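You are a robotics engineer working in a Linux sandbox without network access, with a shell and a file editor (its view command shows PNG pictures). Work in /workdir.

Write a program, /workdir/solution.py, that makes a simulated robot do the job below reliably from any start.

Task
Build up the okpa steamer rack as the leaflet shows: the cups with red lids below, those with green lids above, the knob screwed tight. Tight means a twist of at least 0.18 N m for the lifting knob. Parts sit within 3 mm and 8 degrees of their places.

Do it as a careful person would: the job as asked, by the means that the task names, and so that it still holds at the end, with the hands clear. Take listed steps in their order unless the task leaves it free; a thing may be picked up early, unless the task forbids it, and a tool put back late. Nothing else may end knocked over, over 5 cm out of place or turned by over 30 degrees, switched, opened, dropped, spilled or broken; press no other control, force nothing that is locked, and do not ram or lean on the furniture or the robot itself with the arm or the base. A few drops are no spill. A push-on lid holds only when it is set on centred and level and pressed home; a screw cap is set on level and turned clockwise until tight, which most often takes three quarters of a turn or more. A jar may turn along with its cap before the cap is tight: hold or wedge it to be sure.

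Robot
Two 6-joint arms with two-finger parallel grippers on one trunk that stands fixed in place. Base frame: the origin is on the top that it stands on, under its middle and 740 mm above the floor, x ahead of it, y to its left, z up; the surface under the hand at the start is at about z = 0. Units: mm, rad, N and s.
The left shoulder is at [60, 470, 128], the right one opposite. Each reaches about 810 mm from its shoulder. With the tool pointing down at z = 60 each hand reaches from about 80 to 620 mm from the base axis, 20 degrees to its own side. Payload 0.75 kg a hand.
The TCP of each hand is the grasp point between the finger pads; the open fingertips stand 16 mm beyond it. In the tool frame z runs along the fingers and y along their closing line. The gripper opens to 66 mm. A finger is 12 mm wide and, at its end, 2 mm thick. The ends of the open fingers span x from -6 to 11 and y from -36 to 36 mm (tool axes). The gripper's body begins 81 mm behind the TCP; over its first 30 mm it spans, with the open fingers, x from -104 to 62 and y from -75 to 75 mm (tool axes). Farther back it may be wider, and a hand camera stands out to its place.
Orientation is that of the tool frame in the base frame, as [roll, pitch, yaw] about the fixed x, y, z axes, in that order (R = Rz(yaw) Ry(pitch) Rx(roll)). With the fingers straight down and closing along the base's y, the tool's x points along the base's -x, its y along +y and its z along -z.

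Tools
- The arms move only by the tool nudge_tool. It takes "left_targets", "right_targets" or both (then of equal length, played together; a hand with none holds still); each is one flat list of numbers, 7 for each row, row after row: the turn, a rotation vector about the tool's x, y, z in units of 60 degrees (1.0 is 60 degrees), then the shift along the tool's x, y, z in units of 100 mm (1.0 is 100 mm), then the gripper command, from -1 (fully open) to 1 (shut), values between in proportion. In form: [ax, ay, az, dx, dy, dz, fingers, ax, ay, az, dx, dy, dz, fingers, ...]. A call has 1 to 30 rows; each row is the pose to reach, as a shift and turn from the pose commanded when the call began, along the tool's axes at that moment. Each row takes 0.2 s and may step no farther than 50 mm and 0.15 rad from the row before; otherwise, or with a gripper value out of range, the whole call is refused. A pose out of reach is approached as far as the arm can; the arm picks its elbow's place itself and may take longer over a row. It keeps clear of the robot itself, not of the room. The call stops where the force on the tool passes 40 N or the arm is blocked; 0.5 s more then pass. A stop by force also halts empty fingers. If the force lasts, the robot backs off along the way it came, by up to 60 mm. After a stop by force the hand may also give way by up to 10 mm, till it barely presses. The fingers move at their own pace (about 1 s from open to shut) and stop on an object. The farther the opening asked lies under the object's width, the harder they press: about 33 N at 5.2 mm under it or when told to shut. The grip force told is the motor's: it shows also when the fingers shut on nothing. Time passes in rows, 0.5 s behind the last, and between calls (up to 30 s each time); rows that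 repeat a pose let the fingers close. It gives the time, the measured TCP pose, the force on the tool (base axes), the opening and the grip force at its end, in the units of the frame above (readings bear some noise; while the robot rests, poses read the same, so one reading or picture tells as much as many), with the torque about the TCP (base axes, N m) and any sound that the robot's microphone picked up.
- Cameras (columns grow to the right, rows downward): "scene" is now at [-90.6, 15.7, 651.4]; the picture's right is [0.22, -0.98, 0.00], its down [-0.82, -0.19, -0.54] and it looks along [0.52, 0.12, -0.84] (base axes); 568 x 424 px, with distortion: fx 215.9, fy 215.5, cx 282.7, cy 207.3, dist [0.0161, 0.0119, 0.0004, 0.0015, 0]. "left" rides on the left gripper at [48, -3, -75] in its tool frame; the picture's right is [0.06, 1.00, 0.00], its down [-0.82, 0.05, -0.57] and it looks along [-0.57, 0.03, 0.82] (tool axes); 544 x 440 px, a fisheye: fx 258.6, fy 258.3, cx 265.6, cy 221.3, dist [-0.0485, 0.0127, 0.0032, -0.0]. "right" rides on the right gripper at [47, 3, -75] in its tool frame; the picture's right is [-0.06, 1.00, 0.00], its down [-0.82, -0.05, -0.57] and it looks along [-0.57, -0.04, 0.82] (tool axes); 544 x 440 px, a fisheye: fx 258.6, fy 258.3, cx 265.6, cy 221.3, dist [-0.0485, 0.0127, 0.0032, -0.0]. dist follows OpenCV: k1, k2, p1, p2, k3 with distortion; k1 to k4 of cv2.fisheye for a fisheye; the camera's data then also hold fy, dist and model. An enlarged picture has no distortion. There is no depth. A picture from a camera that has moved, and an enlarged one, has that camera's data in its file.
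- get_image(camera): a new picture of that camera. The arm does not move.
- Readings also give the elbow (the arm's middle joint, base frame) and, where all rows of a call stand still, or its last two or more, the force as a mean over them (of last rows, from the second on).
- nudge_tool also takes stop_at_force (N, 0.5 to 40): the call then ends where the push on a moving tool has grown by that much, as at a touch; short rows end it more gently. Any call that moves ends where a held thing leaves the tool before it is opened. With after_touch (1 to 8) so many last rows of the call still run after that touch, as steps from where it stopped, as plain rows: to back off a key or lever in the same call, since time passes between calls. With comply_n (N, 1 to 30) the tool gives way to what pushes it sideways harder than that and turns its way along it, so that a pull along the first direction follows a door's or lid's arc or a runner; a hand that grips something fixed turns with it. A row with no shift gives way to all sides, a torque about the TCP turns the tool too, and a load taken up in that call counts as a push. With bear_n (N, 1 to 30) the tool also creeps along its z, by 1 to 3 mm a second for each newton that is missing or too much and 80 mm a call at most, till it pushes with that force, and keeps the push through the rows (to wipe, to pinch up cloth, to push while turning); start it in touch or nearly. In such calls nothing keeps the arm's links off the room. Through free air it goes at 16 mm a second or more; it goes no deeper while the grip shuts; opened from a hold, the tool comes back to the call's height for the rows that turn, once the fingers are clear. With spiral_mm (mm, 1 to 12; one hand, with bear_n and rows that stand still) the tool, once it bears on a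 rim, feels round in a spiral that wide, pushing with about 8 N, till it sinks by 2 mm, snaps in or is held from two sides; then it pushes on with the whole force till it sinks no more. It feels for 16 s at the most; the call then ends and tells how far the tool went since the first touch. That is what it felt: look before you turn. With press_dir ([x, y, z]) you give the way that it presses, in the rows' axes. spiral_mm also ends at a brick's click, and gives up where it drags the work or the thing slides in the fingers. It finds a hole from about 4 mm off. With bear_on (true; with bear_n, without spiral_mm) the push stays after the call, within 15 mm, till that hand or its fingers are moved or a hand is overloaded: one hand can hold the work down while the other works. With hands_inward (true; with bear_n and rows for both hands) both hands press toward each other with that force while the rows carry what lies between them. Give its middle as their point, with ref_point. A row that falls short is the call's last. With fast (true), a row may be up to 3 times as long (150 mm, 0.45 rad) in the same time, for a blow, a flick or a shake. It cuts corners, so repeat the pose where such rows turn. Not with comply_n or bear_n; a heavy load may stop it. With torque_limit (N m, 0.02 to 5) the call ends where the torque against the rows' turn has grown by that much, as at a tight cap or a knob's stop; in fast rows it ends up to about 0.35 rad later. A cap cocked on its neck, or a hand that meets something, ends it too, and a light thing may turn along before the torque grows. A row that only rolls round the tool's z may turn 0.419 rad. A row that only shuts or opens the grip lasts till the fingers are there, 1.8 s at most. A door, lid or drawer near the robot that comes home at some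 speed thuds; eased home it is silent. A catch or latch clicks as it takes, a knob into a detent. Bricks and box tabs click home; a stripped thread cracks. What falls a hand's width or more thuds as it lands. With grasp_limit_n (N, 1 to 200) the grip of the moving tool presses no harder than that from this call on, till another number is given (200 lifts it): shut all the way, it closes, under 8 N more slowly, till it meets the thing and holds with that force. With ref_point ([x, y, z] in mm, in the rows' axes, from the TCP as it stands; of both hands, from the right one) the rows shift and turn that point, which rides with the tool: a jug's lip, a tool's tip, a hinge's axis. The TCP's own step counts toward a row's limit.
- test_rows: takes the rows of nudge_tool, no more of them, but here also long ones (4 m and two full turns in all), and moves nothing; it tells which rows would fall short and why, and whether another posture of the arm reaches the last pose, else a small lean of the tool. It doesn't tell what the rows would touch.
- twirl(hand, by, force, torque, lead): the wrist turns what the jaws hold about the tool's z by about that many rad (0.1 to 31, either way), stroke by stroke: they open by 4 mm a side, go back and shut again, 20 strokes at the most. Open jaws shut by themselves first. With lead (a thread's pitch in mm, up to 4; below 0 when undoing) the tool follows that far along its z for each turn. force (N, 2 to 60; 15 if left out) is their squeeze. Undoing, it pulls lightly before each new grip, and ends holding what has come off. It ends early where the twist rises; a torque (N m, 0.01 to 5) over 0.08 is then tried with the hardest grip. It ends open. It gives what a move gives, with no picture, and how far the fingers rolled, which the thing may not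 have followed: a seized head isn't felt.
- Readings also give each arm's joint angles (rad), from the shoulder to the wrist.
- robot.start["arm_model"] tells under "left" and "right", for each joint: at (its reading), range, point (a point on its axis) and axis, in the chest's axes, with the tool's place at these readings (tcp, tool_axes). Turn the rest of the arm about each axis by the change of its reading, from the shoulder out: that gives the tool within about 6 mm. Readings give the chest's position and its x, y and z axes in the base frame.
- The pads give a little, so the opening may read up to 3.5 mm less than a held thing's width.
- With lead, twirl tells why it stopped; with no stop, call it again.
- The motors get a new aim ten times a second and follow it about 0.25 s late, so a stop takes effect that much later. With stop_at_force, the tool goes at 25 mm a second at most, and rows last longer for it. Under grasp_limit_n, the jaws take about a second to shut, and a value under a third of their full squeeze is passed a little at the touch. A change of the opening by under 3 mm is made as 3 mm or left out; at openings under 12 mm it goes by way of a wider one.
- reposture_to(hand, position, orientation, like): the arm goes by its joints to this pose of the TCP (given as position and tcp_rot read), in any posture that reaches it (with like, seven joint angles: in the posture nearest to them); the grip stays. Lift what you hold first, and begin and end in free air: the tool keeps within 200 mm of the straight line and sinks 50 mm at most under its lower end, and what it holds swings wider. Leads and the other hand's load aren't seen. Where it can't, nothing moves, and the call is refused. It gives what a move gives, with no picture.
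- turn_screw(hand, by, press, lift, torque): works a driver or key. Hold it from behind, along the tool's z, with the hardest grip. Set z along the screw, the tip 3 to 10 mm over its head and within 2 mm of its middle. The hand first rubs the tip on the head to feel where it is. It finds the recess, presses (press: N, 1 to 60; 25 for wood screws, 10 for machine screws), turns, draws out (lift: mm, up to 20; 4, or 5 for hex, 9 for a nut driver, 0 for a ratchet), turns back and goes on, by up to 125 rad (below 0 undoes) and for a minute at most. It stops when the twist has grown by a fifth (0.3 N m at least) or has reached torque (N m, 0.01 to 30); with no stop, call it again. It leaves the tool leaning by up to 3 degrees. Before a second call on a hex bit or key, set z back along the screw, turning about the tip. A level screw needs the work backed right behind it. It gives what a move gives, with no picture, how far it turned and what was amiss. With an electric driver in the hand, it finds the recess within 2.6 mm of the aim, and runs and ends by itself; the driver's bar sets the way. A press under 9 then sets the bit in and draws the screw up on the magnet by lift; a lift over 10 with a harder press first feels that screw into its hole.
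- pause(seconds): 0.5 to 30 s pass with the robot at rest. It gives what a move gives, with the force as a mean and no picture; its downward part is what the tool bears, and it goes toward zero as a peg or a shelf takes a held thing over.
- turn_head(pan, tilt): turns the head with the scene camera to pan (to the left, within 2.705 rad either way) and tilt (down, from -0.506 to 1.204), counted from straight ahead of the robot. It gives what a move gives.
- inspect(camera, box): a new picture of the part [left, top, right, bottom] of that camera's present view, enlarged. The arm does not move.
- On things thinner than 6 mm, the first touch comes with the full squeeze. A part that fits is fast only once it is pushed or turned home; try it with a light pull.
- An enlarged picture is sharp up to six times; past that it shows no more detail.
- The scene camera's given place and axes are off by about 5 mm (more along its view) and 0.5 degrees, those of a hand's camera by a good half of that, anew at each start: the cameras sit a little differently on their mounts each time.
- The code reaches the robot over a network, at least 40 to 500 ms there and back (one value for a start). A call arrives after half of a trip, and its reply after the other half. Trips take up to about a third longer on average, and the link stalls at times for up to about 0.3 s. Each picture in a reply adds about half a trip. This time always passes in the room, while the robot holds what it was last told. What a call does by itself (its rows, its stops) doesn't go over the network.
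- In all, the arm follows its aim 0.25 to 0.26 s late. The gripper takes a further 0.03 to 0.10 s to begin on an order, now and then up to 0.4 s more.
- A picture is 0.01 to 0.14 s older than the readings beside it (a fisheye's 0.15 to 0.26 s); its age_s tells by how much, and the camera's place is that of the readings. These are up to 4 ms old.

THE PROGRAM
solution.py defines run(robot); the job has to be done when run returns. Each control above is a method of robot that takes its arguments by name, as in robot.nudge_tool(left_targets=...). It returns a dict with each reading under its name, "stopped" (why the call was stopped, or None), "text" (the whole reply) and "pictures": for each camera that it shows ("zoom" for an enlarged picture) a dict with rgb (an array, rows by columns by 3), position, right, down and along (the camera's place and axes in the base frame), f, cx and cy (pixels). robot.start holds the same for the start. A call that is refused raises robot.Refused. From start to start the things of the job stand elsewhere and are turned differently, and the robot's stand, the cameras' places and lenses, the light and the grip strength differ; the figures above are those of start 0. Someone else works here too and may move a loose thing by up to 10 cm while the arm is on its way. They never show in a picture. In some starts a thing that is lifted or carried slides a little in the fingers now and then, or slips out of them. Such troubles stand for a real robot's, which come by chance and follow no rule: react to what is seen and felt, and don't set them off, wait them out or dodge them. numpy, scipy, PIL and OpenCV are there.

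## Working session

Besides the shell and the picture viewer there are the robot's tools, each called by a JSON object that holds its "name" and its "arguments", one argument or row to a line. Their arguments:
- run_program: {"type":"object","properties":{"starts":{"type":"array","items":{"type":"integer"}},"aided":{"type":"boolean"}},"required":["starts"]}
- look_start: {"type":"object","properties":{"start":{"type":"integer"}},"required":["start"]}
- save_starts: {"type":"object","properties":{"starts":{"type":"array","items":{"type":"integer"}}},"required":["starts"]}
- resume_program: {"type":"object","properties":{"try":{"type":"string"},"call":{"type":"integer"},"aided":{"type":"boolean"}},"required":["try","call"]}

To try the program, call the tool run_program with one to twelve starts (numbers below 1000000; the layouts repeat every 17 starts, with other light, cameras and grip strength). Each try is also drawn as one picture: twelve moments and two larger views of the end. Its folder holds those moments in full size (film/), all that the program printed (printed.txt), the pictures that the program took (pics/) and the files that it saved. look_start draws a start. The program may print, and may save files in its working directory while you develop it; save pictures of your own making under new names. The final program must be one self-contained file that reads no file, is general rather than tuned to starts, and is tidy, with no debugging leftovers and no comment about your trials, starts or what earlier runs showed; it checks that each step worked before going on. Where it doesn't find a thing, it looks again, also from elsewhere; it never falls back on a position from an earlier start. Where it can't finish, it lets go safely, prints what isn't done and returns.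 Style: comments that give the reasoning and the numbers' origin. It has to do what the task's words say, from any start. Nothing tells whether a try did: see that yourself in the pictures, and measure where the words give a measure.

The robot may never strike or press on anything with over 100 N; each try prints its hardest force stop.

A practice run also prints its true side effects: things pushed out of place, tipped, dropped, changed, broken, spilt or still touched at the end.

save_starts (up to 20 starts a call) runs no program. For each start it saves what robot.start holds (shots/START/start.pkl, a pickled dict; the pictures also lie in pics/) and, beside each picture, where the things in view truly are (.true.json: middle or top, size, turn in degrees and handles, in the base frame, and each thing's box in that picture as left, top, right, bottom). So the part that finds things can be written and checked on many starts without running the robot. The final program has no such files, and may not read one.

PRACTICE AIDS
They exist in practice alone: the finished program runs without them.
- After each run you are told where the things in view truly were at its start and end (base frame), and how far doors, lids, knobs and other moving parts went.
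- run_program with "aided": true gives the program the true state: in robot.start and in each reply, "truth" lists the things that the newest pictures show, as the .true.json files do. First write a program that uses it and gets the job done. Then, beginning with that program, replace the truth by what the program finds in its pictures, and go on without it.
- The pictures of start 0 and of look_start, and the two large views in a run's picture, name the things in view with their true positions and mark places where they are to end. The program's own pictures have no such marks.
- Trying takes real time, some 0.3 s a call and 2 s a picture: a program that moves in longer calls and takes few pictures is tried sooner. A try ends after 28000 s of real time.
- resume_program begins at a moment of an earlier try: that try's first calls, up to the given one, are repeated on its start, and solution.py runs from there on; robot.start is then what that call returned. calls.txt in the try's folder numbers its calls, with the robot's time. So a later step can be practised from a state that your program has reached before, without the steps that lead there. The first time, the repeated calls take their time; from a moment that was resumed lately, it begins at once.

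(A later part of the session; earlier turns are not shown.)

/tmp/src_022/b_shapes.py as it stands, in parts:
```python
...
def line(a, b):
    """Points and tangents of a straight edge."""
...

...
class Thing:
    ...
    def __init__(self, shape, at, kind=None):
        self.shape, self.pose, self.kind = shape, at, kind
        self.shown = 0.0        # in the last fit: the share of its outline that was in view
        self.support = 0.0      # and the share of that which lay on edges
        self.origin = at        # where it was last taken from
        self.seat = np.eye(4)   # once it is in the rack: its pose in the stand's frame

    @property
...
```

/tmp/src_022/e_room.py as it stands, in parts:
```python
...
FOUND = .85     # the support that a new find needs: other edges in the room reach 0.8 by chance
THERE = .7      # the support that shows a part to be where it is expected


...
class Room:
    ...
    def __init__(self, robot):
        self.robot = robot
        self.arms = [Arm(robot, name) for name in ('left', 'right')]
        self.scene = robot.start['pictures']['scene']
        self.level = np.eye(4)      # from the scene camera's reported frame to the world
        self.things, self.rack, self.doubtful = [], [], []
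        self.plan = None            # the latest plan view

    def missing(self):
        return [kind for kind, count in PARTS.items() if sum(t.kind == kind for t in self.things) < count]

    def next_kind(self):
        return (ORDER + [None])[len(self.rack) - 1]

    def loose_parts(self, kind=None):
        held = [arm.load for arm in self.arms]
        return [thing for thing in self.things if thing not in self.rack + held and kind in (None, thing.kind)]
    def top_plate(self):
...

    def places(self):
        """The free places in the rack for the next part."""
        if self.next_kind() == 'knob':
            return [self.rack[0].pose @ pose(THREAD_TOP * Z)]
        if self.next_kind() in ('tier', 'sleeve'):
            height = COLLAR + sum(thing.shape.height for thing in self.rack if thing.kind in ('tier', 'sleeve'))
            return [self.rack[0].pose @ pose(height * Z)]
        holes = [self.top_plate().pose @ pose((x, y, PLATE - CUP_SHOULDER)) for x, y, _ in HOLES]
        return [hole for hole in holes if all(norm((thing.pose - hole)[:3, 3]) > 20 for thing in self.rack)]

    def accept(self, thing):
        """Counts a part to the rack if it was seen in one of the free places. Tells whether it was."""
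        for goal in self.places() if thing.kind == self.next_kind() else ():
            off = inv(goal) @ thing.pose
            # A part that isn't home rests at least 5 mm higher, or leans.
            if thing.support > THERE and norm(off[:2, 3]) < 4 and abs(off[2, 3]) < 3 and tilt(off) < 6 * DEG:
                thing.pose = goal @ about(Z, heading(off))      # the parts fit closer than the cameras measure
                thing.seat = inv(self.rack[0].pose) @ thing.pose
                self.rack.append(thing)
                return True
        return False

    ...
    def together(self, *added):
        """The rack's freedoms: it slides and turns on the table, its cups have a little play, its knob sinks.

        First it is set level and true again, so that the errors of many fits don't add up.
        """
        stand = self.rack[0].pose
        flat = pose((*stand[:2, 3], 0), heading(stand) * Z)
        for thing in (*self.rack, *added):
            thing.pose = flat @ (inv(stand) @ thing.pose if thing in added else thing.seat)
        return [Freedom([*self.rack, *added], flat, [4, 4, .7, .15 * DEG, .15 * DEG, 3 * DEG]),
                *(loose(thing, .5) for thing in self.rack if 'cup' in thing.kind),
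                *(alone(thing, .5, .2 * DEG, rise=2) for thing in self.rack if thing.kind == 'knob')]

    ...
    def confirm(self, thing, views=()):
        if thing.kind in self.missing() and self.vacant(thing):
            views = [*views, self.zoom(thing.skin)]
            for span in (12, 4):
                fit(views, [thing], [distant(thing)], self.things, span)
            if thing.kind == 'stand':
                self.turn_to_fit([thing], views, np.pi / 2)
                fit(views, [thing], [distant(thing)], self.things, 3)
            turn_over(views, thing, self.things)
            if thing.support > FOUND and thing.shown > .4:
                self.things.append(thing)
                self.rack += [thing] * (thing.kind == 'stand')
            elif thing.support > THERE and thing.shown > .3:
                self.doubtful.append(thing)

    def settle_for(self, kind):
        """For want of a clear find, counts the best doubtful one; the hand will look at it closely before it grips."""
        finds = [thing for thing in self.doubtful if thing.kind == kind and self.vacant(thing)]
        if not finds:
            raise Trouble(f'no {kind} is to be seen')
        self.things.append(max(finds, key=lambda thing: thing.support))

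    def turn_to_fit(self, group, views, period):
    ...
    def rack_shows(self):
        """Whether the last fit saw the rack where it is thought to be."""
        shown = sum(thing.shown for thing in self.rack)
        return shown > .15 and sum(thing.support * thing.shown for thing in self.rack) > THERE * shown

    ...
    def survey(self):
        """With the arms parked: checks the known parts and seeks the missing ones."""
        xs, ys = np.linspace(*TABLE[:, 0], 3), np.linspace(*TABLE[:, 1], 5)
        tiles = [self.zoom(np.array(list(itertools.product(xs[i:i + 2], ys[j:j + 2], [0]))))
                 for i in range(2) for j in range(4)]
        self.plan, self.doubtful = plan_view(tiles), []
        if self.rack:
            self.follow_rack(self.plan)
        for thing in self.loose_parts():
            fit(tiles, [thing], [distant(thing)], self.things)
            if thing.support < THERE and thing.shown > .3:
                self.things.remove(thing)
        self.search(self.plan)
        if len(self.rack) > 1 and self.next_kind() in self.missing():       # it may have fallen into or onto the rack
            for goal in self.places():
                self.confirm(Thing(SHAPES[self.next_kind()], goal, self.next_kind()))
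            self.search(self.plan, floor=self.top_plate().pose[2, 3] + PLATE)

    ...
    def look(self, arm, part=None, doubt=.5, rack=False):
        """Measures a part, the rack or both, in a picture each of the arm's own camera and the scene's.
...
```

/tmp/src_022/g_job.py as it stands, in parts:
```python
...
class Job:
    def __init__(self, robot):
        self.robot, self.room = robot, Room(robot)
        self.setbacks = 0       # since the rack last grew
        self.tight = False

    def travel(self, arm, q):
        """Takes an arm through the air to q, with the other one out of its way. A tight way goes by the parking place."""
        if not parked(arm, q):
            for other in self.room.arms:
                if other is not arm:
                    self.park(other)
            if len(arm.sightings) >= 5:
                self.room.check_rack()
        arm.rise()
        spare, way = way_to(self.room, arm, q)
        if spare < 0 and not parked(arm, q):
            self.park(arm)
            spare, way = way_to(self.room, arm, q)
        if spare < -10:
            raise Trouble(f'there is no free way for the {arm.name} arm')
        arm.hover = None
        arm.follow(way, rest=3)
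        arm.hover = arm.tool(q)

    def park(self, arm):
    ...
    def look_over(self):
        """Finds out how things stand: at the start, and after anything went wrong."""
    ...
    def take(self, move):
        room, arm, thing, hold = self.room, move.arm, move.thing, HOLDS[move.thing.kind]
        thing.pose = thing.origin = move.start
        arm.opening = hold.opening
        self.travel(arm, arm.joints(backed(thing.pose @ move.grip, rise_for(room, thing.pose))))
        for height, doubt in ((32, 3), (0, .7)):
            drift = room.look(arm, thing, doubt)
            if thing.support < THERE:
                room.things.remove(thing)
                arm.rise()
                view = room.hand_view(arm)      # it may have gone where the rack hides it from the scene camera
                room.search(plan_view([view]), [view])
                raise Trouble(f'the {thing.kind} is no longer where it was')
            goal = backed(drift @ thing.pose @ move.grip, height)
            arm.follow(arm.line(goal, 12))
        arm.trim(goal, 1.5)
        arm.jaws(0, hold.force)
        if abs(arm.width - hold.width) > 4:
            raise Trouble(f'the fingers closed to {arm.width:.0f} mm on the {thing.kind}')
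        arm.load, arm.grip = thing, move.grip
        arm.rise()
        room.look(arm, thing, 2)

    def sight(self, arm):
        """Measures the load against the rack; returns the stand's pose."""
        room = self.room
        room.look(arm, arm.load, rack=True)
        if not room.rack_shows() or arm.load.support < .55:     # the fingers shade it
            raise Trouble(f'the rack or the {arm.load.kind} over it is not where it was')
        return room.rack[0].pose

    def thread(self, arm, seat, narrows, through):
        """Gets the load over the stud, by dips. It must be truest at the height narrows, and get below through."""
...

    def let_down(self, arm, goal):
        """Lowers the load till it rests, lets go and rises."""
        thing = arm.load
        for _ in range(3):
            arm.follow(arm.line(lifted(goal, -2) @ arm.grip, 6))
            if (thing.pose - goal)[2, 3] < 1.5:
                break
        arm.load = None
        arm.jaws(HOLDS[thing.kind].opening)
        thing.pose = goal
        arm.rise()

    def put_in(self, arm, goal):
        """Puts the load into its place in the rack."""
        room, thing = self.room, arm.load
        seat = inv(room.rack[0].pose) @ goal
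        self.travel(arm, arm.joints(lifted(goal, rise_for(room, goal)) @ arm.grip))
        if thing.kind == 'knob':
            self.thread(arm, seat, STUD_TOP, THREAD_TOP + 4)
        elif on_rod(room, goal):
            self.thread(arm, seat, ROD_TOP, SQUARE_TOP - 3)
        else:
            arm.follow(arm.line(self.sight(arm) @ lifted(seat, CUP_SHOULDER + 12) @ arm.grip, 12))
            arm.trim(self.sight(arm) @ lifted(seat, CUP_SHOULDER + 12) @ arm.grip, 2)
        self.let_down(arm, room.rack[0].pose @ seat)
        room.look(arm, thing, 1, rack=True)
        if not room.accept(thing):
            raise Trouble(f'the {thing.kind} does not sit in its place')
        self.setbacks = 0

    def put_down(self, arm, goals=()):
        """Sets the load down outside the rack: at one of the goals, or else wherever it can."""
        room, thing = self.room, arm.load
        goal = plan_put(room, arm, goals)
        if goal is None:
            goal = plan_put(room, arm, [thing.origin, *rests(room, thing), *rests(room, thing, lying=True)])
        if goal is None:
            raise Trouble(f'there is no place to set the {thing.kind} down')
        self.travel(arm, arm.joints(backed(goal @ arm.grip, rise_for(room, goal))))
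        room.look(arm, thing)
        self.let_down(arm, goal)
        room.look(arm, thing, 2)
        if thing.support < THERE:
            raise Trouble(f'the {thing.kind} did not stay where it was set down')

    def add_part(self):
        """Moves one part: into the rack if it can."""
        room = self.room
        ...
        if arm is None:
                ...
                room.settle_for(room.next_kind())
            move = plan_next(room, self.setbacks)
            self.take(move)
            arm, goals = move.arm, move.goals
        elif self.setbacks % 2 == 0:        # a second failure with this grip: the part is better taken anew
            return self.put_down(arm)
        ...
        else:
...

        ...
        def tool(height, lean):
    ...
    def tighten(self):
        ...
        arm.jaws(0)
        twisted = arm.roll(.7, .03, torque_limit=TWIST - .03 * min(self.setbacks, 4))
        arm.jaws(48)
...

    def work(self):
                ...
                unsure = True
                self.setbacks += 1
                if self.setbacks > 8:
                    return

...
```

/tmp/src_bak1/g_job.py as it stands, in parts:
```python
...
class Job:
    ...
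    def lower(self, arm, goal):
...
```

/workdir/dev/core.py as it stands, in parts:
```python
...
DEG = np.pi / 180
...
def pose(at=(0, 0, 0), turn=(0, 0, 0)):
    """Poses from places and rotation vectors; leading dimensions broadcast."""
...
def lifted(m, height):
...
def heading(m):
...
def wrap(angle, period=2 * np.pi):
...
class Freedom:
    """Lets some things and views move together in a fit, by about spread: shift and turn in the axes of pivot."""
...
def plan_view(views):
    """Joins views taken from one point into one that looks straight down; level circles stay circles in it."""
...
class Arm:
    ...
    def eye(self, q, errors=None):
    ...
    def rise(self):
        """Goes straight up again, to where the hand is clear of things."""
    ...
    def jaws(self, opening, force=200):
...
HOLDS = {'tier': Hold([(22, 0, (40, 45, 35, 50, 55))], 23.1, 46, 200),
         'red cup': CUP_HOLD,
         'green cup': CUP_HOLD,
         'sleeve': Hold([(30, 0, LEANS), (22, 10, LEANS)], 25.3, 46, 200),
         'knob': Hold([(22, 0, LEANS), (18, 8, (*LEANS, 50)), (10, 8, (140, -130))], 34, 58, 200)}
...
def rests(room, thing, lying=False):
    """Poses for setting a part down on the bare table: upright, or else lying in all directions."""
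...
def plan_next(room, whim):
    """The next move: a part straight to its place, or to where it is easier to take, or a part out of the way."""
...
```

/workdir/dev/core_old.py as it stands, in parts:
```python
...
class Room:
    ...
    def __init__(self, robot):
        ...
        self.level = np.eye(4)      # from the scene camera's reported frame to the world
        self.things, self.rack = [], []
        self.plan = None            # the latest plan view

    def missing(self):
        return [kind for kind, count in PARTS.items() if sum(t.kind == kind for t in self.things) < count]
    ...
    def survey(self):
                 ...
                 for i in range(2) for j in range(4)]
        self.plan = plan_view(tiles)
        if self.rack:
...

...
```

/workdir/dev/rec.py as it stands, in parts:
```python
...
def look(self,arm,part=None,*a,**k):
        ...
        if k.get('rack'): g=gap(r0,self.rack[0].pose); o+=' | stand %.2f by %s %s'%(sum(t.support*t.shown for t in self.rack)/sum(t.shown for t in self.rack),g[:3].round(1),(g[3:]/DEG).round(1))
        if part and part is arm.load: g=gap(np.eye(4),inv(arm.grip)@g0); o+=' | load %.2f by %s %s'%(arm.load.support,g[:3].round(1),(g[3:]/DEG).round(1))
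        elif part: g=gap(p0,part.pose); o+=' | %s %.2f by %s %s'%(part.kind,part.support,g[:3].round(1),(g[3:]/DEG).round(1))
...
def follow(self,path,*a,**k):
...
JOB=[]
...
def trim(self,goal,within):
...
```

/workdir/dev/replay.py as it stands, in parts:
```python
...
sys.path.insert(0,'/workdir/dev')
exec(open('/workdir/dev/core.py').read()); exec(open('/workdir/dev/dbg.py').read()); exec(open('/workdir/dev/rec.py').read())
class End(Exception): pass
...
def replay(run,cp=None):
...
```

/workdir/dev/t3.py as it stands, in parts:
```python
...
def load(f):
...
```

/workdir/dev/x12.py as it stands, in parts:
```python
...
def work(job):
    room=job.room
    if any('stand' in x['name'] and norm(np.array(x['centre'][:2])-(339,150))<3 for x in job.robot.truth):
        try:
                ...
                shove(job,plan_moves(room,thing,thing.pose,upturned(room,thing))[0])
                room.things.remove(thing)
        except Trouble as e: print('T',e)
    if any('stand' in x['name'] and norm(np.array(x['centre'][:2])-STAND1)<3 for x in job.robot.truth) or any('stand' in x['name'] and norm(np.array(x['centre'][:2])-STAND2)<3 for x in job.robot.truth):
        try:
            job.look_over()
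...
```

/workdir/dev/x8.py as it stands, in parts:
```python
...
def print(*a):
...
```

View /tmp/m.png

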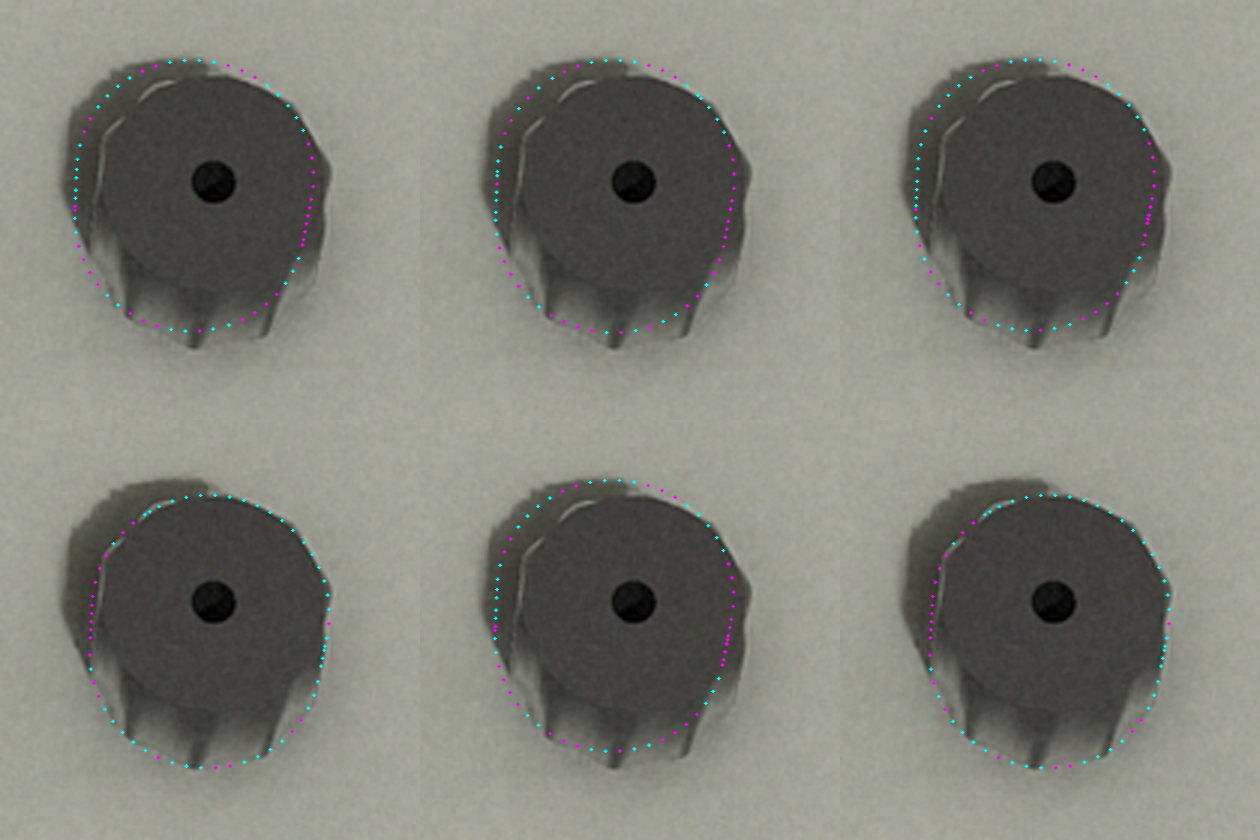

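View /tmp/m2.png

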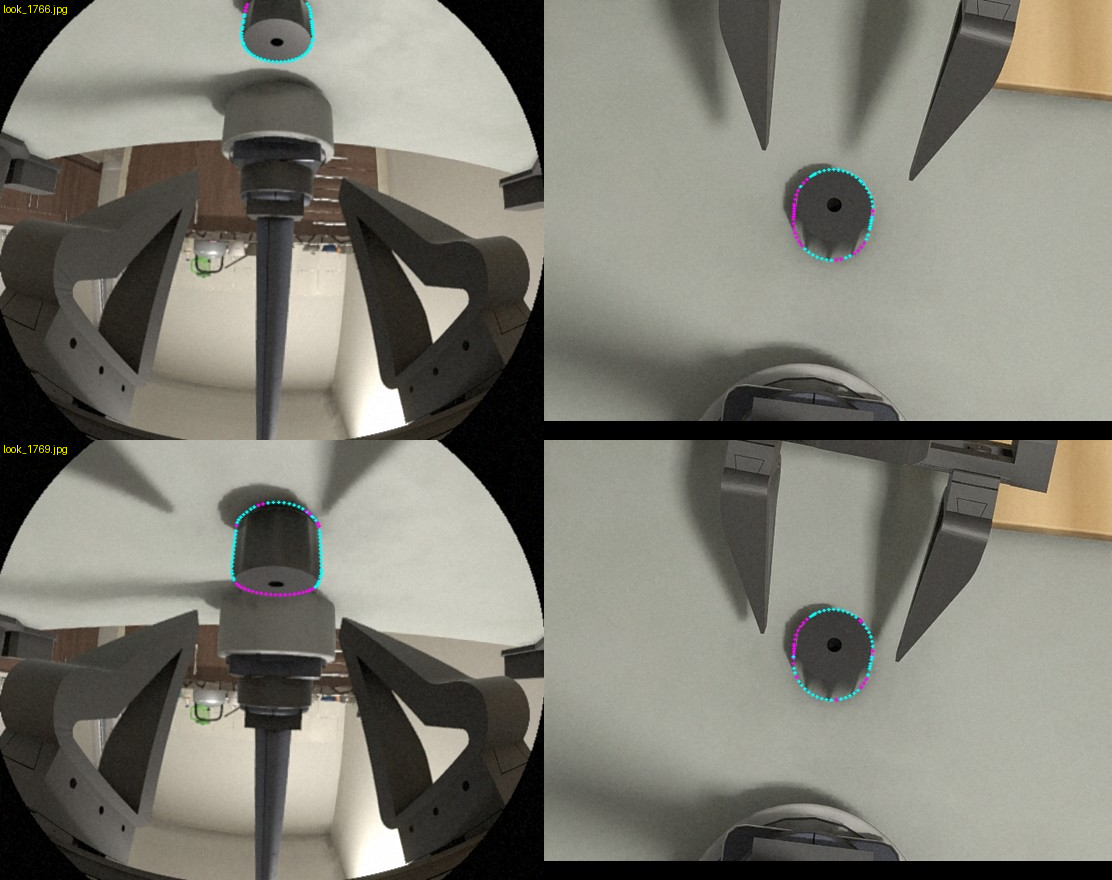

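```bash
cd /workdir && python3 - <<'EOF'
def sub(path,pairs):
    s=open(path).read()
    for a,b in pairs:
        assert s.count(a)==1,(path,a,s.count(a))
        s=s.replace(a,b)
    open(path,'w').write(s)
sub('src/b_shapes.py',[("""        self.seat = np.eye(4)   # once it is in the rack: its pose in the stand's frame
""","""        self.carrier = None     # once it is in the rack: what holds it, a tier or the stand
        self.seat = None        # and its pose in the frame of that
""")])
sub('src/e_room.py',[
("""THERE = .7      # the support that shows a part to be where it is expected
""",""),
("""        self.plan = None            # the latest plan view
""","""        self.plan = None            # the latest plan view
        self.setbacks = 0           # since the rack last grew

    def enough(self):
        \"\"\"The support that shows a part to be where it is expected; one that has gone leaves under 0.5.

        Shade or glare may keep it low however often it is measured, so less is asked after each setback.
        \"\"\"
        return max(.7 - .04 * self.setbacks, .54)
"""),
("""    def places(self):
""","""    def carrier(self):
        \"\"\"What will hold the next part.\"\"\"
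        return self.top_plate() if 'cup' in self.next_kind() else self.rack[0]

    def places(self):
"""),
("if thing.support > THERE and norm(off","if thing.support > self.enough() and norm(off"),
("""                thing.seat = inv(self.rack[0].pose) @ thing.pose
                self.rack.append(thing)
""","""                thing.carrier = self.carrier()
                thing.seat = inv(thing.carrier.pose) @ thing.pose
                self.rack.append(thing)
                self.setbacks, self.doubtful = 0, []
"""),
('''        """The rack's freedoms: it slides and turns on the table, its cups have a little play, its knob sinks.

        First it is set level and true again, so that the errors of many fits don't add up.
        """
        stand = self.rack[0].pose
        flat = pose((*stand[:2, 3], 0), heading(stand) * Z)
        for thing in (*self.rack, *added):
            thing.pose = flat @ (inv(stand) @ thing.pose if thing in added else thing.seat)
        return [Freedom([*self.rack, *added], flat, [4, 4, .7, .15 * DEG, .15 * DEG, 3 * DEG]),
''','''        """The rack's freedoms: it slides on the table, its top plate turns, its cups have a little play, its knob sinks.

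        First it is set level and true again, so that the errors of many fits don't add up.
        """
        stand, top = self.rack[0].pose, self.top_plate()
        flat = pose((*stand[:2, 3], 0), heading(stand) * Z)
        for thing in (*self.rack, *added):
            thing.pose = flat @ inv(stand) @ thing.pose
        for thing in self.rack[1:]:
            if thing is top:
                thing.seat = pose(thing.seat[:3, 3], heading(inv(flat) @ thing.pose) * Z)
            thing.pose = thing.carrier.pose @ thing.seat
        return [Freedom([*self.rack, *added], flat, [4, 4, .7, .15 * DEG, .15 * DEG, .4 * DEG]),
                Freedom([*self.rack[self.rack.index(top):], *added], flat, [0, 0, 0, 0, 0, 3 * DEG]),
'''),
("elif thing.support > THERE and thing.shown > .3:","elif thing.support > self.enough() - .1 and thing.shown > .3:"),
("> THERE * shown","> self.enough() * shown"),
("self.plan, self.doubtful = plan_view(tiles), []","self.plan = plan_view(tiles)"),
("if thing.support < THERE and thing.shown > .3:","if thing.support < self.enough() and thing.shown > .3:"),
])
sub('src/g_job.py',[
("""        self.setbacks = 0       # since the rack last grew
""",""),
("""            self.park(arm)
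        room.survey()
        if not room.rack:""","""            self.park(arm)
        room.doubtful = []
        room.survey()
        if not room.rack:"""),
("""            if thing.support < THERE:
                room.things""","""            if thing.support < room.enough():
                room.things"""),
('''"""Measures the load against the rack; returns the stand's pose."""''','''"""Measures the load against the rack; returns the pose of what is to hold it."""'''),
("arm.load.support < .55:     # the fingers shade it","arm.load.support < room.enough() - .15:     # the fingers shade it"),
("""        return room.rack[0].pose

""","""        return room.carrier().pose

"""),
('''    def let_down(self, arm, goal):
        """Lowers the load till it rests, lets go and rises."""
        thing = arm.load
        for _ in range(3):
            arm.follow(arm.line(lifted(goal, -2) @ arm.grip, 6))
            if (thing.pose - goal)[2, 3] < 1.5:
                break
        arm.load = None
        arm.jaws(HOLDS[thing.kind].opening)
        thing.pose = goal
        arm.rise()
''','''    def lower(self, arm, goal):
        """Lowers the load till it rests."""
        for _ in range(3):
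            arm.follow(arm.line(lifted(goal, -2) @ arm.grip, 6))
            if (arm.load.pose - goal)[2, 3] < 1.5:
                break

    def square_up(self, arm):
        """A tier has 3 degrees of play either way, which is 3 mm at its cups. The cup in the fingers turns it true."""
        for _ in range(3):
            tier = self.sight(arm)
            askew = wrap(heading(inv(self.room.rack[0].pose) @ tier), np.pi / 2)
            if abs(askew) < .7 * DEG:
                break
            arm.trim(pose(askew * np.cross((arm.load.pose - tier)[:3, 3], Z)) @ arm.tool(), .5)

    def let_go(self, arm, goal):
        thing, arm.load = arm.load, None
        arm.jaws(HOLDS[thing.kind].opening)
        thing.pose = goal
        arm.rise()
'''),
("""        room, thing = self.room, arm.load
        seat = inv(room.rack[0].pose) @ goal
""","""        room, thing, carrier = self.room, arm.load, self.room.carrier()
        seat = inv(carrier.pose) @ goal
"""),
("""        self.let_down(arm, room.rack[0].pose @ seat)
""","""        self.lower(arm, carrier.pose @ seat)
        if carrier.kind == 'tier':
            self.square_up(arm)
        self.let_go(arm, carrier.pose @ seat)
"""),
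("""does not sit in its place')
        self.setbacks = 0
""","""does not sit in its place')
"""),
("""        self.let_down(arm, goal)
        room.look(arm, thing, 2)
        if thing.support < THERE:""","""        self.lower(arm, goal)
        self.let_go(arm, goal)
        room.look(arm, thing, 2)
        if thing.support < room.enough():"""),
("plan_next(room, self.setbacks)","plan_next(room, room.setbacks)"),
("elif self.setbacks % 2 == 0:","elif room.setbacks % 2 == 0:"),
("min(self.setbacks, 4)","min(room.setbacks, 4)"),
("""                self.setbacks += 1
                if self.setbacks > 8:""","""                self.room.setbacks += 1
                if self.room.setbacks > 8:"""),
])
sub('dev/rec.py',[("""        if part and part is arm.load:""","""        if k.get('rack') and len(self.rack)>1: o+=' hd %.1f askew %.1f'%(np.degrees(wrap(heading(self.rack[0].pose),np.pi/2)),np.degrees(wrap(heading(inv(self.rack[0].pose)@self.top_plate().pose),np.pi/2)))+' true '+' '.join('%d'%((x['yaw']+45)%90-45) for x in self.robot.truth or [] if 'stand' in x['name'] or 'tier' in x['name'] and x['centre'][2] in(60,130))
        if part and part is arm.load:""")])
EOF
grep -n "THERE\|self.setbacks\|\.seat" src/*.py
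```

```text
src/b_shapes.py:147:        self.seat = None        # and its pose in the frame of that
src/e_room.py:39:        self.setbacks = 0           # since the rack last grew
src/e_room.py:46:        return max(.7 - .04 * self.setbacks, .54)
src/e_room.py:83:                thing.seat = inv(thing.carrier.pose) @ thing.pose
src/e_room.py:85:                self.setbacks, self.doubtful = 0, []
src/e_room.py:127:                thing.seat = pose(thing.seat[:3, 3], heading(inv(flat) @ thing.pose) * Z)
src/e_room.py:128:            thing.pose = thing.carrier.pose @ thing.seat
src/f_plan.py:49:    for rank, (height, back, leans) in enumerate(HOLDS[kind].seats):
src/g_job.py:228:            at = place(room.rack[-1].pose, (ROD_TOP + 24 + height - room.rack[-1].seat[2, 3]) * Z)[0]
src/g_job.py:253:        knob.seat[2, 3] = np.clip(knob.seat[2, 3] - PITCH * (arm.q[5] - before) / (2 * np.pi), ROD_TOP, THREAD_TOP)
src/g_job.py:259:        knob.seat[2, 3] = (inv(room.rack[0].pose) @ knob.pose)[2, 3]
src/g_job.py:260:        return room.rack_shows() and knob.seat[2, 3] < ROD_TOP + 1.5
src/g_job.py:268:            for _ in range(int((THREAD_TOP - room.rack[-1].seat[2, 3]) / PITCH * 2 * np.pi / STROKE) + 1):
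```

```bash
cd /workdir && cat > dev/sub.py <<'EOF'
def sub(path,pairs):
    s=open(path).read()
    for a,b in pairs:
        assert s.count(a)==1,(path,a,s.count(a))
        s=s.replace(a,b)
    open(path,'w').write(s)
EOF
PYTHONPATH=$PYTHONPATH:dev python3 - <<'EOF'
from sub import sub
sub('src/e_room.py',[
("""        self.things, self.rack, self.doubtful = [], [], []
""","""        self.things, self.rack = [], []
        self.doubtful = []          # finds that fit too poorly to be counted
        self.gone = []              # places where a hand did not find its part
"""),
("""        self.things.append(max(finds, key=lambda thing: thing.support))
""","""        self.things.append(max(finds, key=lambda thing: thing.support - sum(norm(thing.middle - at) < 20 for at in self.gone) / 10))
""")])
sub('src/g_job.py',[("""                room.things.remove(thing)
                arm.rise()
""","""                room.things.remove(thing)
                room.gone.append(thing.middle)
                arm.rise()
""")])
sub('dev/x12.py',[("""                room.things.remove(thing)
        except Trouble as e: print('T',e)
    if""","""                done.append(thing)
            for thing in done: room.things.remove(thing)
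        except Trouble as e: print('T',e)
    if"""),("    room=job.room\n","    room=job.room; done=[]\n")])
EOF
python3 dev/build.py dev/dbg.py dev/rec.py dev/x8.py dev/x12.py && python3 -c "import ast;ast.parse(open('solution.py').read())" && cp -r src /tmp/src_023 && cat > /tmp/smoke.py <<'EOF'
from replay import *
job,fake=replay('runs/022_start56')
VERBOSE=1; JOB.append(job)
try:
    job.look_over(); job.add_part(); job.add_part()
except End as e: print(e)
print(len(job.room.rack))
EOF
PYTHONPATH=$PYTHONPATH:dev python3 /tmp/smoke.py | cut -c1-220 | tail -12
```

```text
[123] look l drift [ 0.5 -0.5  0.4] [-0.  -0.1 -0. ] | stand 0.96 by [-0. -0. -0.] [-0.  -0.  -0.3] | load 0.94 by [ 0.1 -0.   0. ] [-0.1  0.2 -0.1]
[126] trim 3 [1.3 0.2] [-0.4 -0.2  3.4] -> [ 0.1 -0.1] [ 0.4 -0.2  1.7]
[127] dip 8 -> 1.5 [[  2.6  -1.3 130.8] | tilt 0.72,-1.05 hd 1.0] [-5.6, 11.7, 2.0]
[133] look l drift [-0.1  0.6 -1.5] [-0.  -0.2 -0. ] | stand 0.98 by [ 0.9 -1.3  0.2] [0.1 0.1 0.3] | tier 0.93 by [ 0.2 -1.2 -0. ] [-0.   0.1 -0.1]
[133] ACCEPT? tier 0.93 [[-0.8 -0.  -0.2] | tilt -0.04,0.10 hd -0.4]
[139] look l drift [ 0.8 -0.6 -0.1] [-0. -0.  0.] | red cup 1.00 by [-0.  -0.2  0.3] [ 0.2 -0.7  0. ]
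[142] look l drift [ 1.   0.  -0.1] [ 0.  -0.2 -0. ] | red cup 0.99 by [-0.4 -0.   0. ] [-0.   0.5  0. ]
[147] look l drift [0. 0. 0.] [ 0.  0. -0.] | load 0.98 by [1.3 0.2 0.4] [ 0.1  0.8 -0.1]
[151] look l drift [ 0.5 -0.7  0.5] [-0.1 -0.1  0.1] | stand 0.91 by [ 0.1 -0.1 -0.2] [-0.1 -0.1  0. ] hd -15.4 askew -0.6 true -15 -16 | load 0.98 by [-0.4 -0.5 -0.7] [-0.6 -0.6  0.5]
[154] look l drift [ 0.4 -0.5 -0.1] [ 0.1 -0.1  0.1] | stand 0.93 by [ 0.1 -0.1 -0.1] [0.  0.  0.1] hd -15.3 askew -0.7 true -15 -16 | load 0.94 by [0.5 0.  0.2] [-0.3 -0.   0.2]
log has nudge_tool at 155, asked get_image
2
```

{"name": "run_program", "arguments": {
  "starts": [57,58,59,60,61,62,85],
  "aided": true
}}

```text
start 57: the program ran to its end; ended at 776 s after 581 calls; force stops 0; side effects: none; picture: runs/023_start57/film.png
truly, at the start (base frame, mm): steamer stand middle [268.0, 22.0, 80.0], turned 4.0 degrees; steamer tier middle [461.0, 390.0, 24.0], turned 92.0 degrees; red okpa cup middle [249.0, 438.0, 35.0], turned -176.0 degrees; red okpa cup middle [238.0, -265.0, 35.0], turned 130.0 degrees; red okpa cup middle [205.0, 220.0, 35.0], turned -25.0 degrees; red okpa cup middle [352.0, -146.0, 35.0], turned 21.0 degrees; steamer tier middle [469.0, -350.0, 24.0], turned 126.0 degrees; green okpa cup middle [238.0, -353.0, 35.0], turned 90.0 degrees; green okpa cup middle [85.0, 284.0, 26.0], turned 80.0 degrees; green okpa cup middle [92.0, -111.0, 26.0], turned -44.0 degrees; green okpa cup middle [322.0, 240.0, 35.0], turned -146.0 degrees; spacer sleeve middle [469.0, 148.0, 20.0], turned -48.0 degrees; lifting knob middle [481.0, -13.0, 14.0], turned 110.0 degrees; right cup board middle [360.0, -250.0, 5.0], turned -90.0 degrees; steamer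 leaflet middle [643.0, 51.0, 133.0], turned -89.0 degrees; left cup board middle [350.0, 346.0, 5.0], turned -86.0 degrees
truly, at the end (base frame, mm): steamer stand middle [267.0, 23.0, 80.0], turned 4.0 degrees; steamer tier middle [267.0, 23.0, 60.0], turned 3.0 degrees; red okpa cup middle [228.0, -21.0, 44.0], turned 177.0 degrees; red okpa cup middle [223.0, 64.0, 44.0], turned -48.0 degrees; red okpa cup middle [312.0, -16.0, 44.0], turned 20.0 degrees; steamer tier middle [268.0, 23.0, 130.0], turned -178.0 degrees; green okpa cup middle [312.0, -16.0, 114.0], turned 76.0 degrees; green okpa cup middle [308.0, 67.0, 114.0], turned 104.0 degrees; green okpa cup middle [227.0, -21.0, 114.0], turned -87.0 degrees; green okpa cup middle [224.0, 63.0, 114.0], turned 178.0 degrees; lifting knob middle [267.0, 23.0, 159.0], turned 111.0 degrees; left cup board middle [350.0, 346.0, 5.0], turned -86.0 degrees; yellow t-shirt middle [300.0, 644.0, 35.0], its own corners (two of the hem, then the upper outer ends) [[295.0, 563.0, 2.0], [277.0, 639.0, 1.0], [398.0, 661.0, 1.0], [227.0, 583.0, 3.0]], the middle of its top edge [352.0, 736.0, 2.0], 17% lying open; right cup board middle [360.0, -250.0, 5.0], turned -90.0 degrees
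[581] The rack is built and its knob is tight.
[581] real 1766 cpu 133

start 58: the program ran to its end; ended at 774 s after 590 calls; force stops 0; side effects: none; picture: runs/023_start58/film.png
truly, at the start (base frame, mm): steamer stand middle [346.0, -25.0, 80.0], turned 157.0 degrees; steamer tier middle [454.0, 297.0, 24.0], turned 2.0 degrees; red okpa cup middle [23.0, 119.0, 26.0], turned 49.0 degrees; red okpa cup middle [260.0, -372.0, 35.0], turned 11.0 degrees; red okpa cup middle [235.0, 216.0, 35.0], turned -68.0 degrees; red okpa cup middle [323.0, -168.0, 25.0], turned 171.0 degrees; steamer tier middle [496.0, -401.0, 24.0], turned -101.0 degrees; green okpa cup middle [267.0, -460.0, 35.0], turned 58.0 degrees; green okpa cup middle [79.0, 288.0, 26.0], turned 94.0 degrees; green okpa cup middle [136.0, -237.0, 26.0], turned 48.0 degrees; green okpa cup middle [324.0, 147.0, 35.0], turned -150.0 degrees; spacer sleeve middle [498.0, 72.0, 20.0], turned -76.0 degrees; lifting knob middle [409.0, -225.0, 23.0], turned -126.0 degrees; yellow t-shirt middle [300.0, 544.0, 35.0], its own corners (two of the hem, then the upper outer ends) [[295.0, 463.0, 2.0], [277.0, 539.0, 1.0], [398.0, 560.0, 1.0], [227.0, 483.0, 3.0]], the middle of its top edge [353.0, 636.0, 2.0], 17% lying open; right cup board middle [360.0, -350.0, 5.0], turned -90.0 degrees; left cup board middle [360.0, 250.0, 5.0], turned -90.0 degrees
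truly, at the end (base frame, mm): steamer stand middle [346.0, -24.0, 80.0], turned 157.0 degrees; steamer tier middle [346.0, -24.0, 60.0], turned -23.0 degrees; red okpa cup middle [324.0, 31.0, 44.0], turned 94.0 degrees; red okpa cup middle [368.0, -79.0, 44.0], turned 8.0 degrees; red okpa cup middle [292.0, -46.0, 44.0], turned -105.0 degrees; red okpa cup middle [400.0, -2.0, 44.0], turned -66.0 degrees; steamer tier middle [346.0, -24.0, 130.0], turned -23.0 degrees; green okpa cup middle [292.0, -46.0, 114.0], turned 116.0 degrees; green okpa cup middle [400.0, -2.0, 114.0], turned -176.0 degrees; green okpa cup middle [368.0, -78.0, 114.0], turned 9.0 degrees; green okpa cup middle [325.0, 30.0, 114.0], turned -165.0 degrees; lifting knob middle [346.0, -24.0, 159.0], turned -136.0 degrees; yellow t-shirt middle [300.0, 544.0, 35.0], its own corners (two of the hem, then the upper outer ends) [[295.0, 463.0, 2.0], [277.0, 539.0, 1.0], [398.0, 560.0, 1.0], [227.0, 483.0, 3.0]], the middle of its top edge [353.0, 636.0, 2.0], 17% lying open; right cup board middle [360.0, -350.0, 5.0], turned -90.0 degrees; left cup board middle [360.0, 250.0, 5.0], turned -90.0 degrees
[590] The rack is built and its knob is tight.
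[590] real 1710 cpu 130

start 59: the program ran to its end; ended at 995 s after 610 calls; force stops 0; side effects: none; picture: runs/023_start59/film.png
truly, at the start (base frame, mm): steamer stand middle [333.0, 128.0, 80.0], turned 104.0 degrees; steamer tier middle [499.0, 429.0, 24.0], turned 7.0 degrees; red okpa cup middle [241.0, 535.0, 35.0], turned -50.0 degrees; red okpa cup middle [238.0, -215.0, 35.0], turned 130.0 degrees; red okpa cup middle [91.0, 258.0, 26.0], turned 162.0 degrees; red okpa cup middle [479.0, -117.0, 35.0], turned 55.0 degrees; steamer tier middle [412.0, -316.0, 24.0], turned -4.0 degrees; green okpa cup middle [238.0, -303.0, 35.0], turned 90.0 degrees; green okpa cup middle [225.0, 431.0, 35.0], turned 162.0 degrees; green okpa cup middle [163.0, -71.0, 25.0], turned 95.0 degrees; green okpa cup middle [495.0, 53.0, 26.0], turned -85.0 degrees; spacer sleeve middle [484.0, 188.0, 20.0], turned -42.0 degrees; lifting knob middle [477.0, -20.0, 14.0], turned 160.0 degrees; right cup board middle [360.0, -200.0, 5.0], turned -90.0 degrees; steamer leaflet middle [640.0, 100.0, 133.0], turned -90.0 degrees; left cup board middle [336.0, 405.0, 5.0], turned -91.0 degrees
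truly, at the end (base frame, mm): steamer stand middle [335.0, 126.0, 80.0], turned 104.0 degrees; steamer tier middle [335.0, 127.0, 60.0], turned -78.0 degrees; red okpa cup middle [384.0, 96.0, 44.0], turned 37.0 degrees; red okpa cup middle [284.0, 158.0, 44.0], turned 157.0 degrees; red okpa cup middle [303.0, 77.0, 44.0], turned 99.0 degrees; steamer tier middle [335.0, 126.0, 130.0], turned 104.0 degrees; green okpa cup middle [385.0, 95.0, 114.0], turned 66.0 degrees; green okpa cup middle [285.0, 156.0, 114.0], turned 128.0 degrees; green okpa cup middle [365.0, 176.0, 114.0], turned 174.0 degrees; green okpa cup middle [305.0, 76.0, 114.0], turned -179.0 degrees; lifting knob middle [335.0, 126.0, 159.0], turned 138.0 degrees; left cup board middle [336.0, 405.0, 5.0], turned -91.0 degrees; yellow t-shirt middle [300.0, 694.0, 35.0], its own corners (two of the hem, then the upper outer ends) [[295.0, 613.0, 2.0], [277.0, 689.0, 1.0], [398.0, 710.0, 1.0], [227.0, 633.0, 3.0]], the middle of its top edge [353.0, 786.0, 2.0], 17% lying open; right cup board middle [360.0, -200.0, 5.0], turned -90.0 degrees
[610] The rack is built and its knob is tight.
[610] real 2212 cpu 138

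start 60: the program ran to its end; ended at 722 s after 569 calls; force stops 0; side effects: none; picture: runs/023_start60/film.png
truly, at the start (base frame, mm): steamer stand middle [269.0, 68.0, 80.0], turned 27.0 degrees; steamer tier middle [504.0, 415.0, 24.0], turned 2.0 degrees; red okpa cup middle [273.0, 478.0, 35.0], turned 149.0 degrees; red okpa cup middle [230.0, -259.0, 35.0], turned 129.0 degrees; red okpa cup middle [170.0, 246.0, 26.0], turned 46.0 degrees; red okpa cup middle [348.0, -65.0, 25.0], turned 179.0 degrees; steamer tier middle [419.0, -391.0, 24.0], turned 95.0 degrees; green okpa cup middle [229.0, -347.0, 35.0], turned 89.0 degrees; green okpa cup middle [81.0, 299.0, 26.0], turned -96.0 degrees; green okpa cup middle [233.0, -135.0, 35.0], turned 164.0 degrees; green okpa cup middle [329.0, 248.0, 35.0], turned -149.0 degrees; spacer sleeve middle [466.0, -19.0, 20.0], turned 60.0 degrees; lifting knob middle [498.0, -116.0, 23.0], turned 149.0 degrees; right cup board middle [353.0, -245.0, 5.0], turned -91.0 degrees; left cup board middle [363.0, 352.0, 5.0], turned -89.0 degrees; yellow t-shirt middle [300.0, 644.0, 35.0], its own corners (two of the hem, then the upper outer ends) [[295.0, 563.0, 2.0], [277.0, 639.0, 1.0], [398.0, 660.0, 1.0], [227.0, 583.0, 3.0]], the middle of its top edge [353.0, 736.0, 2.0], 17% lying open
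truly, at the end (base frame, mm): steamer stand middle [270.0, 67.0, 80.0], turned 27.0 degrees; steamer tier middle [269.0, 67.0, 130.0], turned -66.0 degrees; red okpa cup middle [214.0, 87.0, 44.0], turned 71.0 degrees; red okpa cup middle [324.0, 47.0, 44.0], turned 54.0 degrees; red okpa cup middle [248.0, 12.0, 44.0], turned 82.0 degrees; steamer tier middle [269.0, 67.0, 60.0], turned -156.0 degrees; green okpa cup middle [323.0, 46.0, 114.0], turned 56.0 degrees; green okpa cup middle [215.0, 89.0, 114.0], turned -91.0 degrees; green okpa cup middle [248.0, 13.0, 114.0], turned 138.0 degrees; green okpa cup middle [291.0, 122.0, 114.0], turned -164.0 degrees; lifting knob middle [270.0, 67.0, 159.0], turned 151.0 degrees; left cup board middle [363.0, 352.0, 5.0], turned -89.0 degrees; yellow t-shirt middle [300.0, 644.0, 35.0], its own corners (two of the hem, then the upper outer ends) [[295.0, 563.0, 2.0], [277.0, 639.0, 1.0], [398.0, 660.0, 1.0], [227.0, 583.0, 3.0]], the middle of its top edge [353.0, 736.0, 2.0], 17% lying open; right cup board middle [353.0, -245.0, 5.0], turned -91.0 degrees
[569] The rack is built and its knob is tight.
[569] real 1734 cpu 136

start 61: the program ran to its end; ended at 931 s after 636 calls; force stops 0; side effects: none; picture: runs/023_start61/film.png
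truly, at the start (base frame, mm): steamer stand middle [274.0, -39.0, 80.0], turned 4.0 degrees; steamer tier middle [444.0, 298.0, 24.0], turned -180.0 degrees; red okpa cup middle [276.0, 244.0, 35.0], turned -113.0 degrees; red okpa cup middle [240.0, -367.0, 35.0], turned -142.0 degrees; red okpa cup middle [33.0, 331.0, 26.0], turned 79.0 degrees; red okpa cup middle [356.0, -228.0, 35.0], turned 2.0 degrees; steamer tier middle [445.0, -404.0, 24.0], turned -12.0 degrees; green okpa cup middle [252.0, -459.0, 35.0], turned -115.0 degrees; green okpa cup middle [75.0, 167.0, 26.0], turned 152.0 degrees; green okpa cup middle [211.0, -223.0, 35.0], turned -95.0 degrees; green okpa cup middle [365.0, 134.0, 35.0], turned -30.0 degrees; spacer sleeve middle [489.0, 77.0, 20.0], turned 175.0 degrees; lifting knob middle [489.0, 4.0, 14.0], turned -97.0 degrees; yellow t-shirt middle [300.0, 544.0, 35.0], its own corners (two of the hem, then the upper outer ends) [[295.0, 463.0, 2.0], [277.0, 539.0, 1.0], [398.0, 560.0, 1.0], [227.0, 483.0, 3.0]], the middle of its top edge [353.0, 636.0, 2.0], 17% lying open; right cup board middle [347.0, -340.0, 5.0], turned -90.0 degrees; left cup board middle [365.0, 256.0, 5.0], turned -89.0 degrees
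truly, at the end (base frame, mm): steamer stand middle [275.0, -38.0, 80.0], turned 3.0 degrees; steamer tier middle [275.0, -38.0, 60.0], turned 94.0 degrees; red okpa cup middle [231.0, 1.0, 44.0], turned -156.0 degrees; red okpa cup middle [319.0, -77.0, 44.0], turned -122.0 degrees; red okpa cup middle [235.0, -82.0, 44.0], turned 41.0 degrees; steamer tier middle [275.0, -38.0, 130.0], turned 93.0 degrees; green okpa cup middle [318.0, -78.0, 114.0], turned -18.0 degrees; green okpa cup middle [314.0, 7.0, 114.0], turned -141.0 degrees; green okpa cup middle [236.0, -83.0, 114.0], turned -92.0 degrees; green okpa cup middle [231.0, 1.0, 114.0], turned -49.0 degrees; lifting knob middle [275.0, -38.0, 159.0], turned -154.0 degrees; yellow t-shirt middle [300.0, 544.0, 35.0], its own corners (two of the hem, then the upper outer ends) [[295.0, 463.0, 2.0], [277.0, 539.0, 1.0], [398.0, 560.0, 1.0], [227.0, 483.0, 3.0]], the middle of its top edge [353.0, 636.0, 2.0], 17% lying open; right cup board middle [347.0, -340.0, 5.0], turned -90.0 degrees; left cup board middle [365.0, 256.0, 5.0], turned -89.0 degrees
[451] Looking again: the left arm stopped short: stopped in row 6 (left hand): the held thing left the tool; the commanded pose is now the measured one.
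[636] The rack is built and its knob is tight.
[636] real 1968 cpu 143

start 62: the program ran to its end; ended at 810 s after 571 calls; force stops 0; side effects: none; picture: runs/023_start62/film.png
truly, at the start (base frame, mm): steamer stand middle [290.0, 144.0, 80.0], turned -64.0 degrees; steamer tier middle [418.0, 490.0, 24.0], turned -90.0 degrees; red okpa cup middle [260.0, 553.0, 35.0], turned -15.0 degrees; red okpa cup middle [238.0, -165.0, 35.0], turned 130.0 degrees; red okpa cup middle [207.0, 445.0, 35.0], turned 96.0 degrees; red okpa cup middle [336.0, -55.0, 35.0], turned -119.0 degrees; steamer tier middle [425.0, -267.0, 24.0], turned 103.0 degrees; green okpa cup middle [107.0, -245.0, 26.0], turned 24.0 degrees; green okpa cup middle [135.0, 338.0, 26.0], turned 176.0 degrees; green okpa cup middle [112.0, -34.0, 26.0], turned -1.0 degrees; green okpa cup middle [412.0, 333.0, 35.0], turned 83.0 degrees; spacer sleeve middle [484.0, 73.0, 20.0], turned 156.0 degrees; lifting knob middle [506.0, -28.0, 23.0], turned -68.0 degrees; right cup board middle [360.0, -150.0, 5.0], turned -90.0 degrees; steamer leaflet middle [649.0, 124.0, 133.0], turned -90.0 degrees; left cup board middle [360.0, 450.0, 5.0], turned -90.0 degrees
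truly, at the end (base frame, mm): steamer stand middle [292.0, 141.0, 80.0], turned -67.0 degrees; steamer tier middle [292.0, 141.0, 60.0], turned -157.0 degrees; red okpa cup middle [239.0, 163.0, 44.0], turned -95.0 degrees; red okpa cup middle [347.0, 120.0, 44.0], turned 93.0 degrees; red okpa cup middle [270.0, 87.0, 44.0], turned -81.0 degrees; steamer tier middle [292.0, 141.0, 130.0], turned -159.0 degrees; green okpa cup middle [347.0, 117.0, 114.0], turned -37.0 degrees; green okpa cup middle [239.0, 165.0, 114.0], turned 172.0 degrees; green okpa cup middle [269.0, 88.0, 114.0], turned 20.0 degrees; green okpa cup middle [316.0, 195.0, 114.0], turned 53.0 degrees; lifting knob middle [292.0, 141.0, 159.0], turned -49.0 degrees; left cup board middle [360.0, 450.0, 5.0], turned -90.0 degrees; yellow t-shirt middle [300.0, 744.0, 35.0], its own corners (two of the hem, then the upper outer ends) [[295.0, 663.0, 2.0], [277.0, 739.0, 1.0], [398.0, 761.0, 1.0], [227.0, 683.0, 3.0]], the middle of its top edge [352.0, 836.0, 2.0], 17% lying open; right cup board middle [360.0, -150.0, 5.0], turned -90.0 degrees
[258] Looking again: the sleeve is no longer where it was.
[571] The rack is built and its knob is tight.
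[571] real 1883 cpu 142

start 85: the program ran to its end; ended at 1428 s after 1139 calls; force stops 0; side effects: none; picture: runs/023_start85/film.png
truly, at the start (base frame, mm): steamer stand middle [339.0, 150.0, 80.0], turned 90.0 degrees; steamer tier middle [407.0, 474.0, 24.0], turned 85.0 degrees; red okpa cup middle [113.0, 291.0, 26.0], turned -158.0 degrees; red okpa cup middle [261.0, -224.0, 35.0], turned 100.0 degrees; red okpa cup middle [233.0, 519.0, 35.0], turned -72.0 degrees; red okpa cup middle [328.0, -68.0, 35.0], turned 79.0 degrees; steamer tier middle [425.0, -278.0, 24.0], turned -102.0 degrees; green okpa cup middle [238.0, -303.0, 35.0], turned 90.0 degrees; green okpa cup middle [204.0, 430.0, 35.0], turned 5.0 degrees; green okpa cup middle [111.0, -67.0, 26.0], turned 134.0 degrees; green okpa cup middle [472.0, 312.0, 35.0], turned 75.0 degrees; spacer sleeve middle [473.0, 154.0, 20.0], turned 31.0 degrees; lifting knob middle [484.0, 75.0, 14.0], turned 10.0 degrees; right cup board middle [360.0, -200.0, 5.0], turned -90.0 degrees; steamer leaflet middle [640.0, 100.0, 133.0], turned -90.0 degrees; left cup board middle [360.0, 400.0, 5.0], turned -90.0 degrees
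truly, at the end (base frame, mm): steamer stand middle [341.0, 151.0, 80.0], turned 89.0 degrees; steamer tier middle [341.0, 150.0, 60.0], turned 2.0 degrees; red okpa cup middle [298.0, 192.0, 44.0], turned 145.0 degrees; red okpa cup middle [384.0, 110.0, 44.0], turned 28.0 degrees; red okpa cup middle [300.0, 108.0, 44.0], turned -139.0 degrees; steamer tier middle [341.0, 150.0, 130.0], turned -1.0 degrees; green okpa cup middle [381.0, 108.0, 114.0], turned 50.0 degrees; green okpa cup middle [300.0, 193.0, 114.0], turned 92.0 degrees; green okpa cup middle [299.0, 110.0, 114.0], turned 152.0 degrees; green okpa cup middle [384.0, 191.0, 114.0], turned 47.0 degrees; lifting knob middle [341.0, 151.0, 159.0], turned -43.0 degrees; left cup board middle [360.0, 400.0, 5.0], turned -90.0 degrees; yellow t-shirt middle [300.0, 694.0, 35.0], its own corners (two of the hem, then the upper outer ends) [[295.0, 613.0, 2.0], [277.0, 689.0, 1.0], [398.0, 710.0, 1.0], [227.0, 633.0, 3.0]], the middle of its top edge [353.0, 786.0, 2.0], 17% lying open; right cup board middle [360.0, -200.0, 5.0], turned -90.0 degrees
[519] Looking again: no red cup is to be seen.
[1139] The rack is built and its knob is tight.
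[1139] real 3142 cpu 456
```

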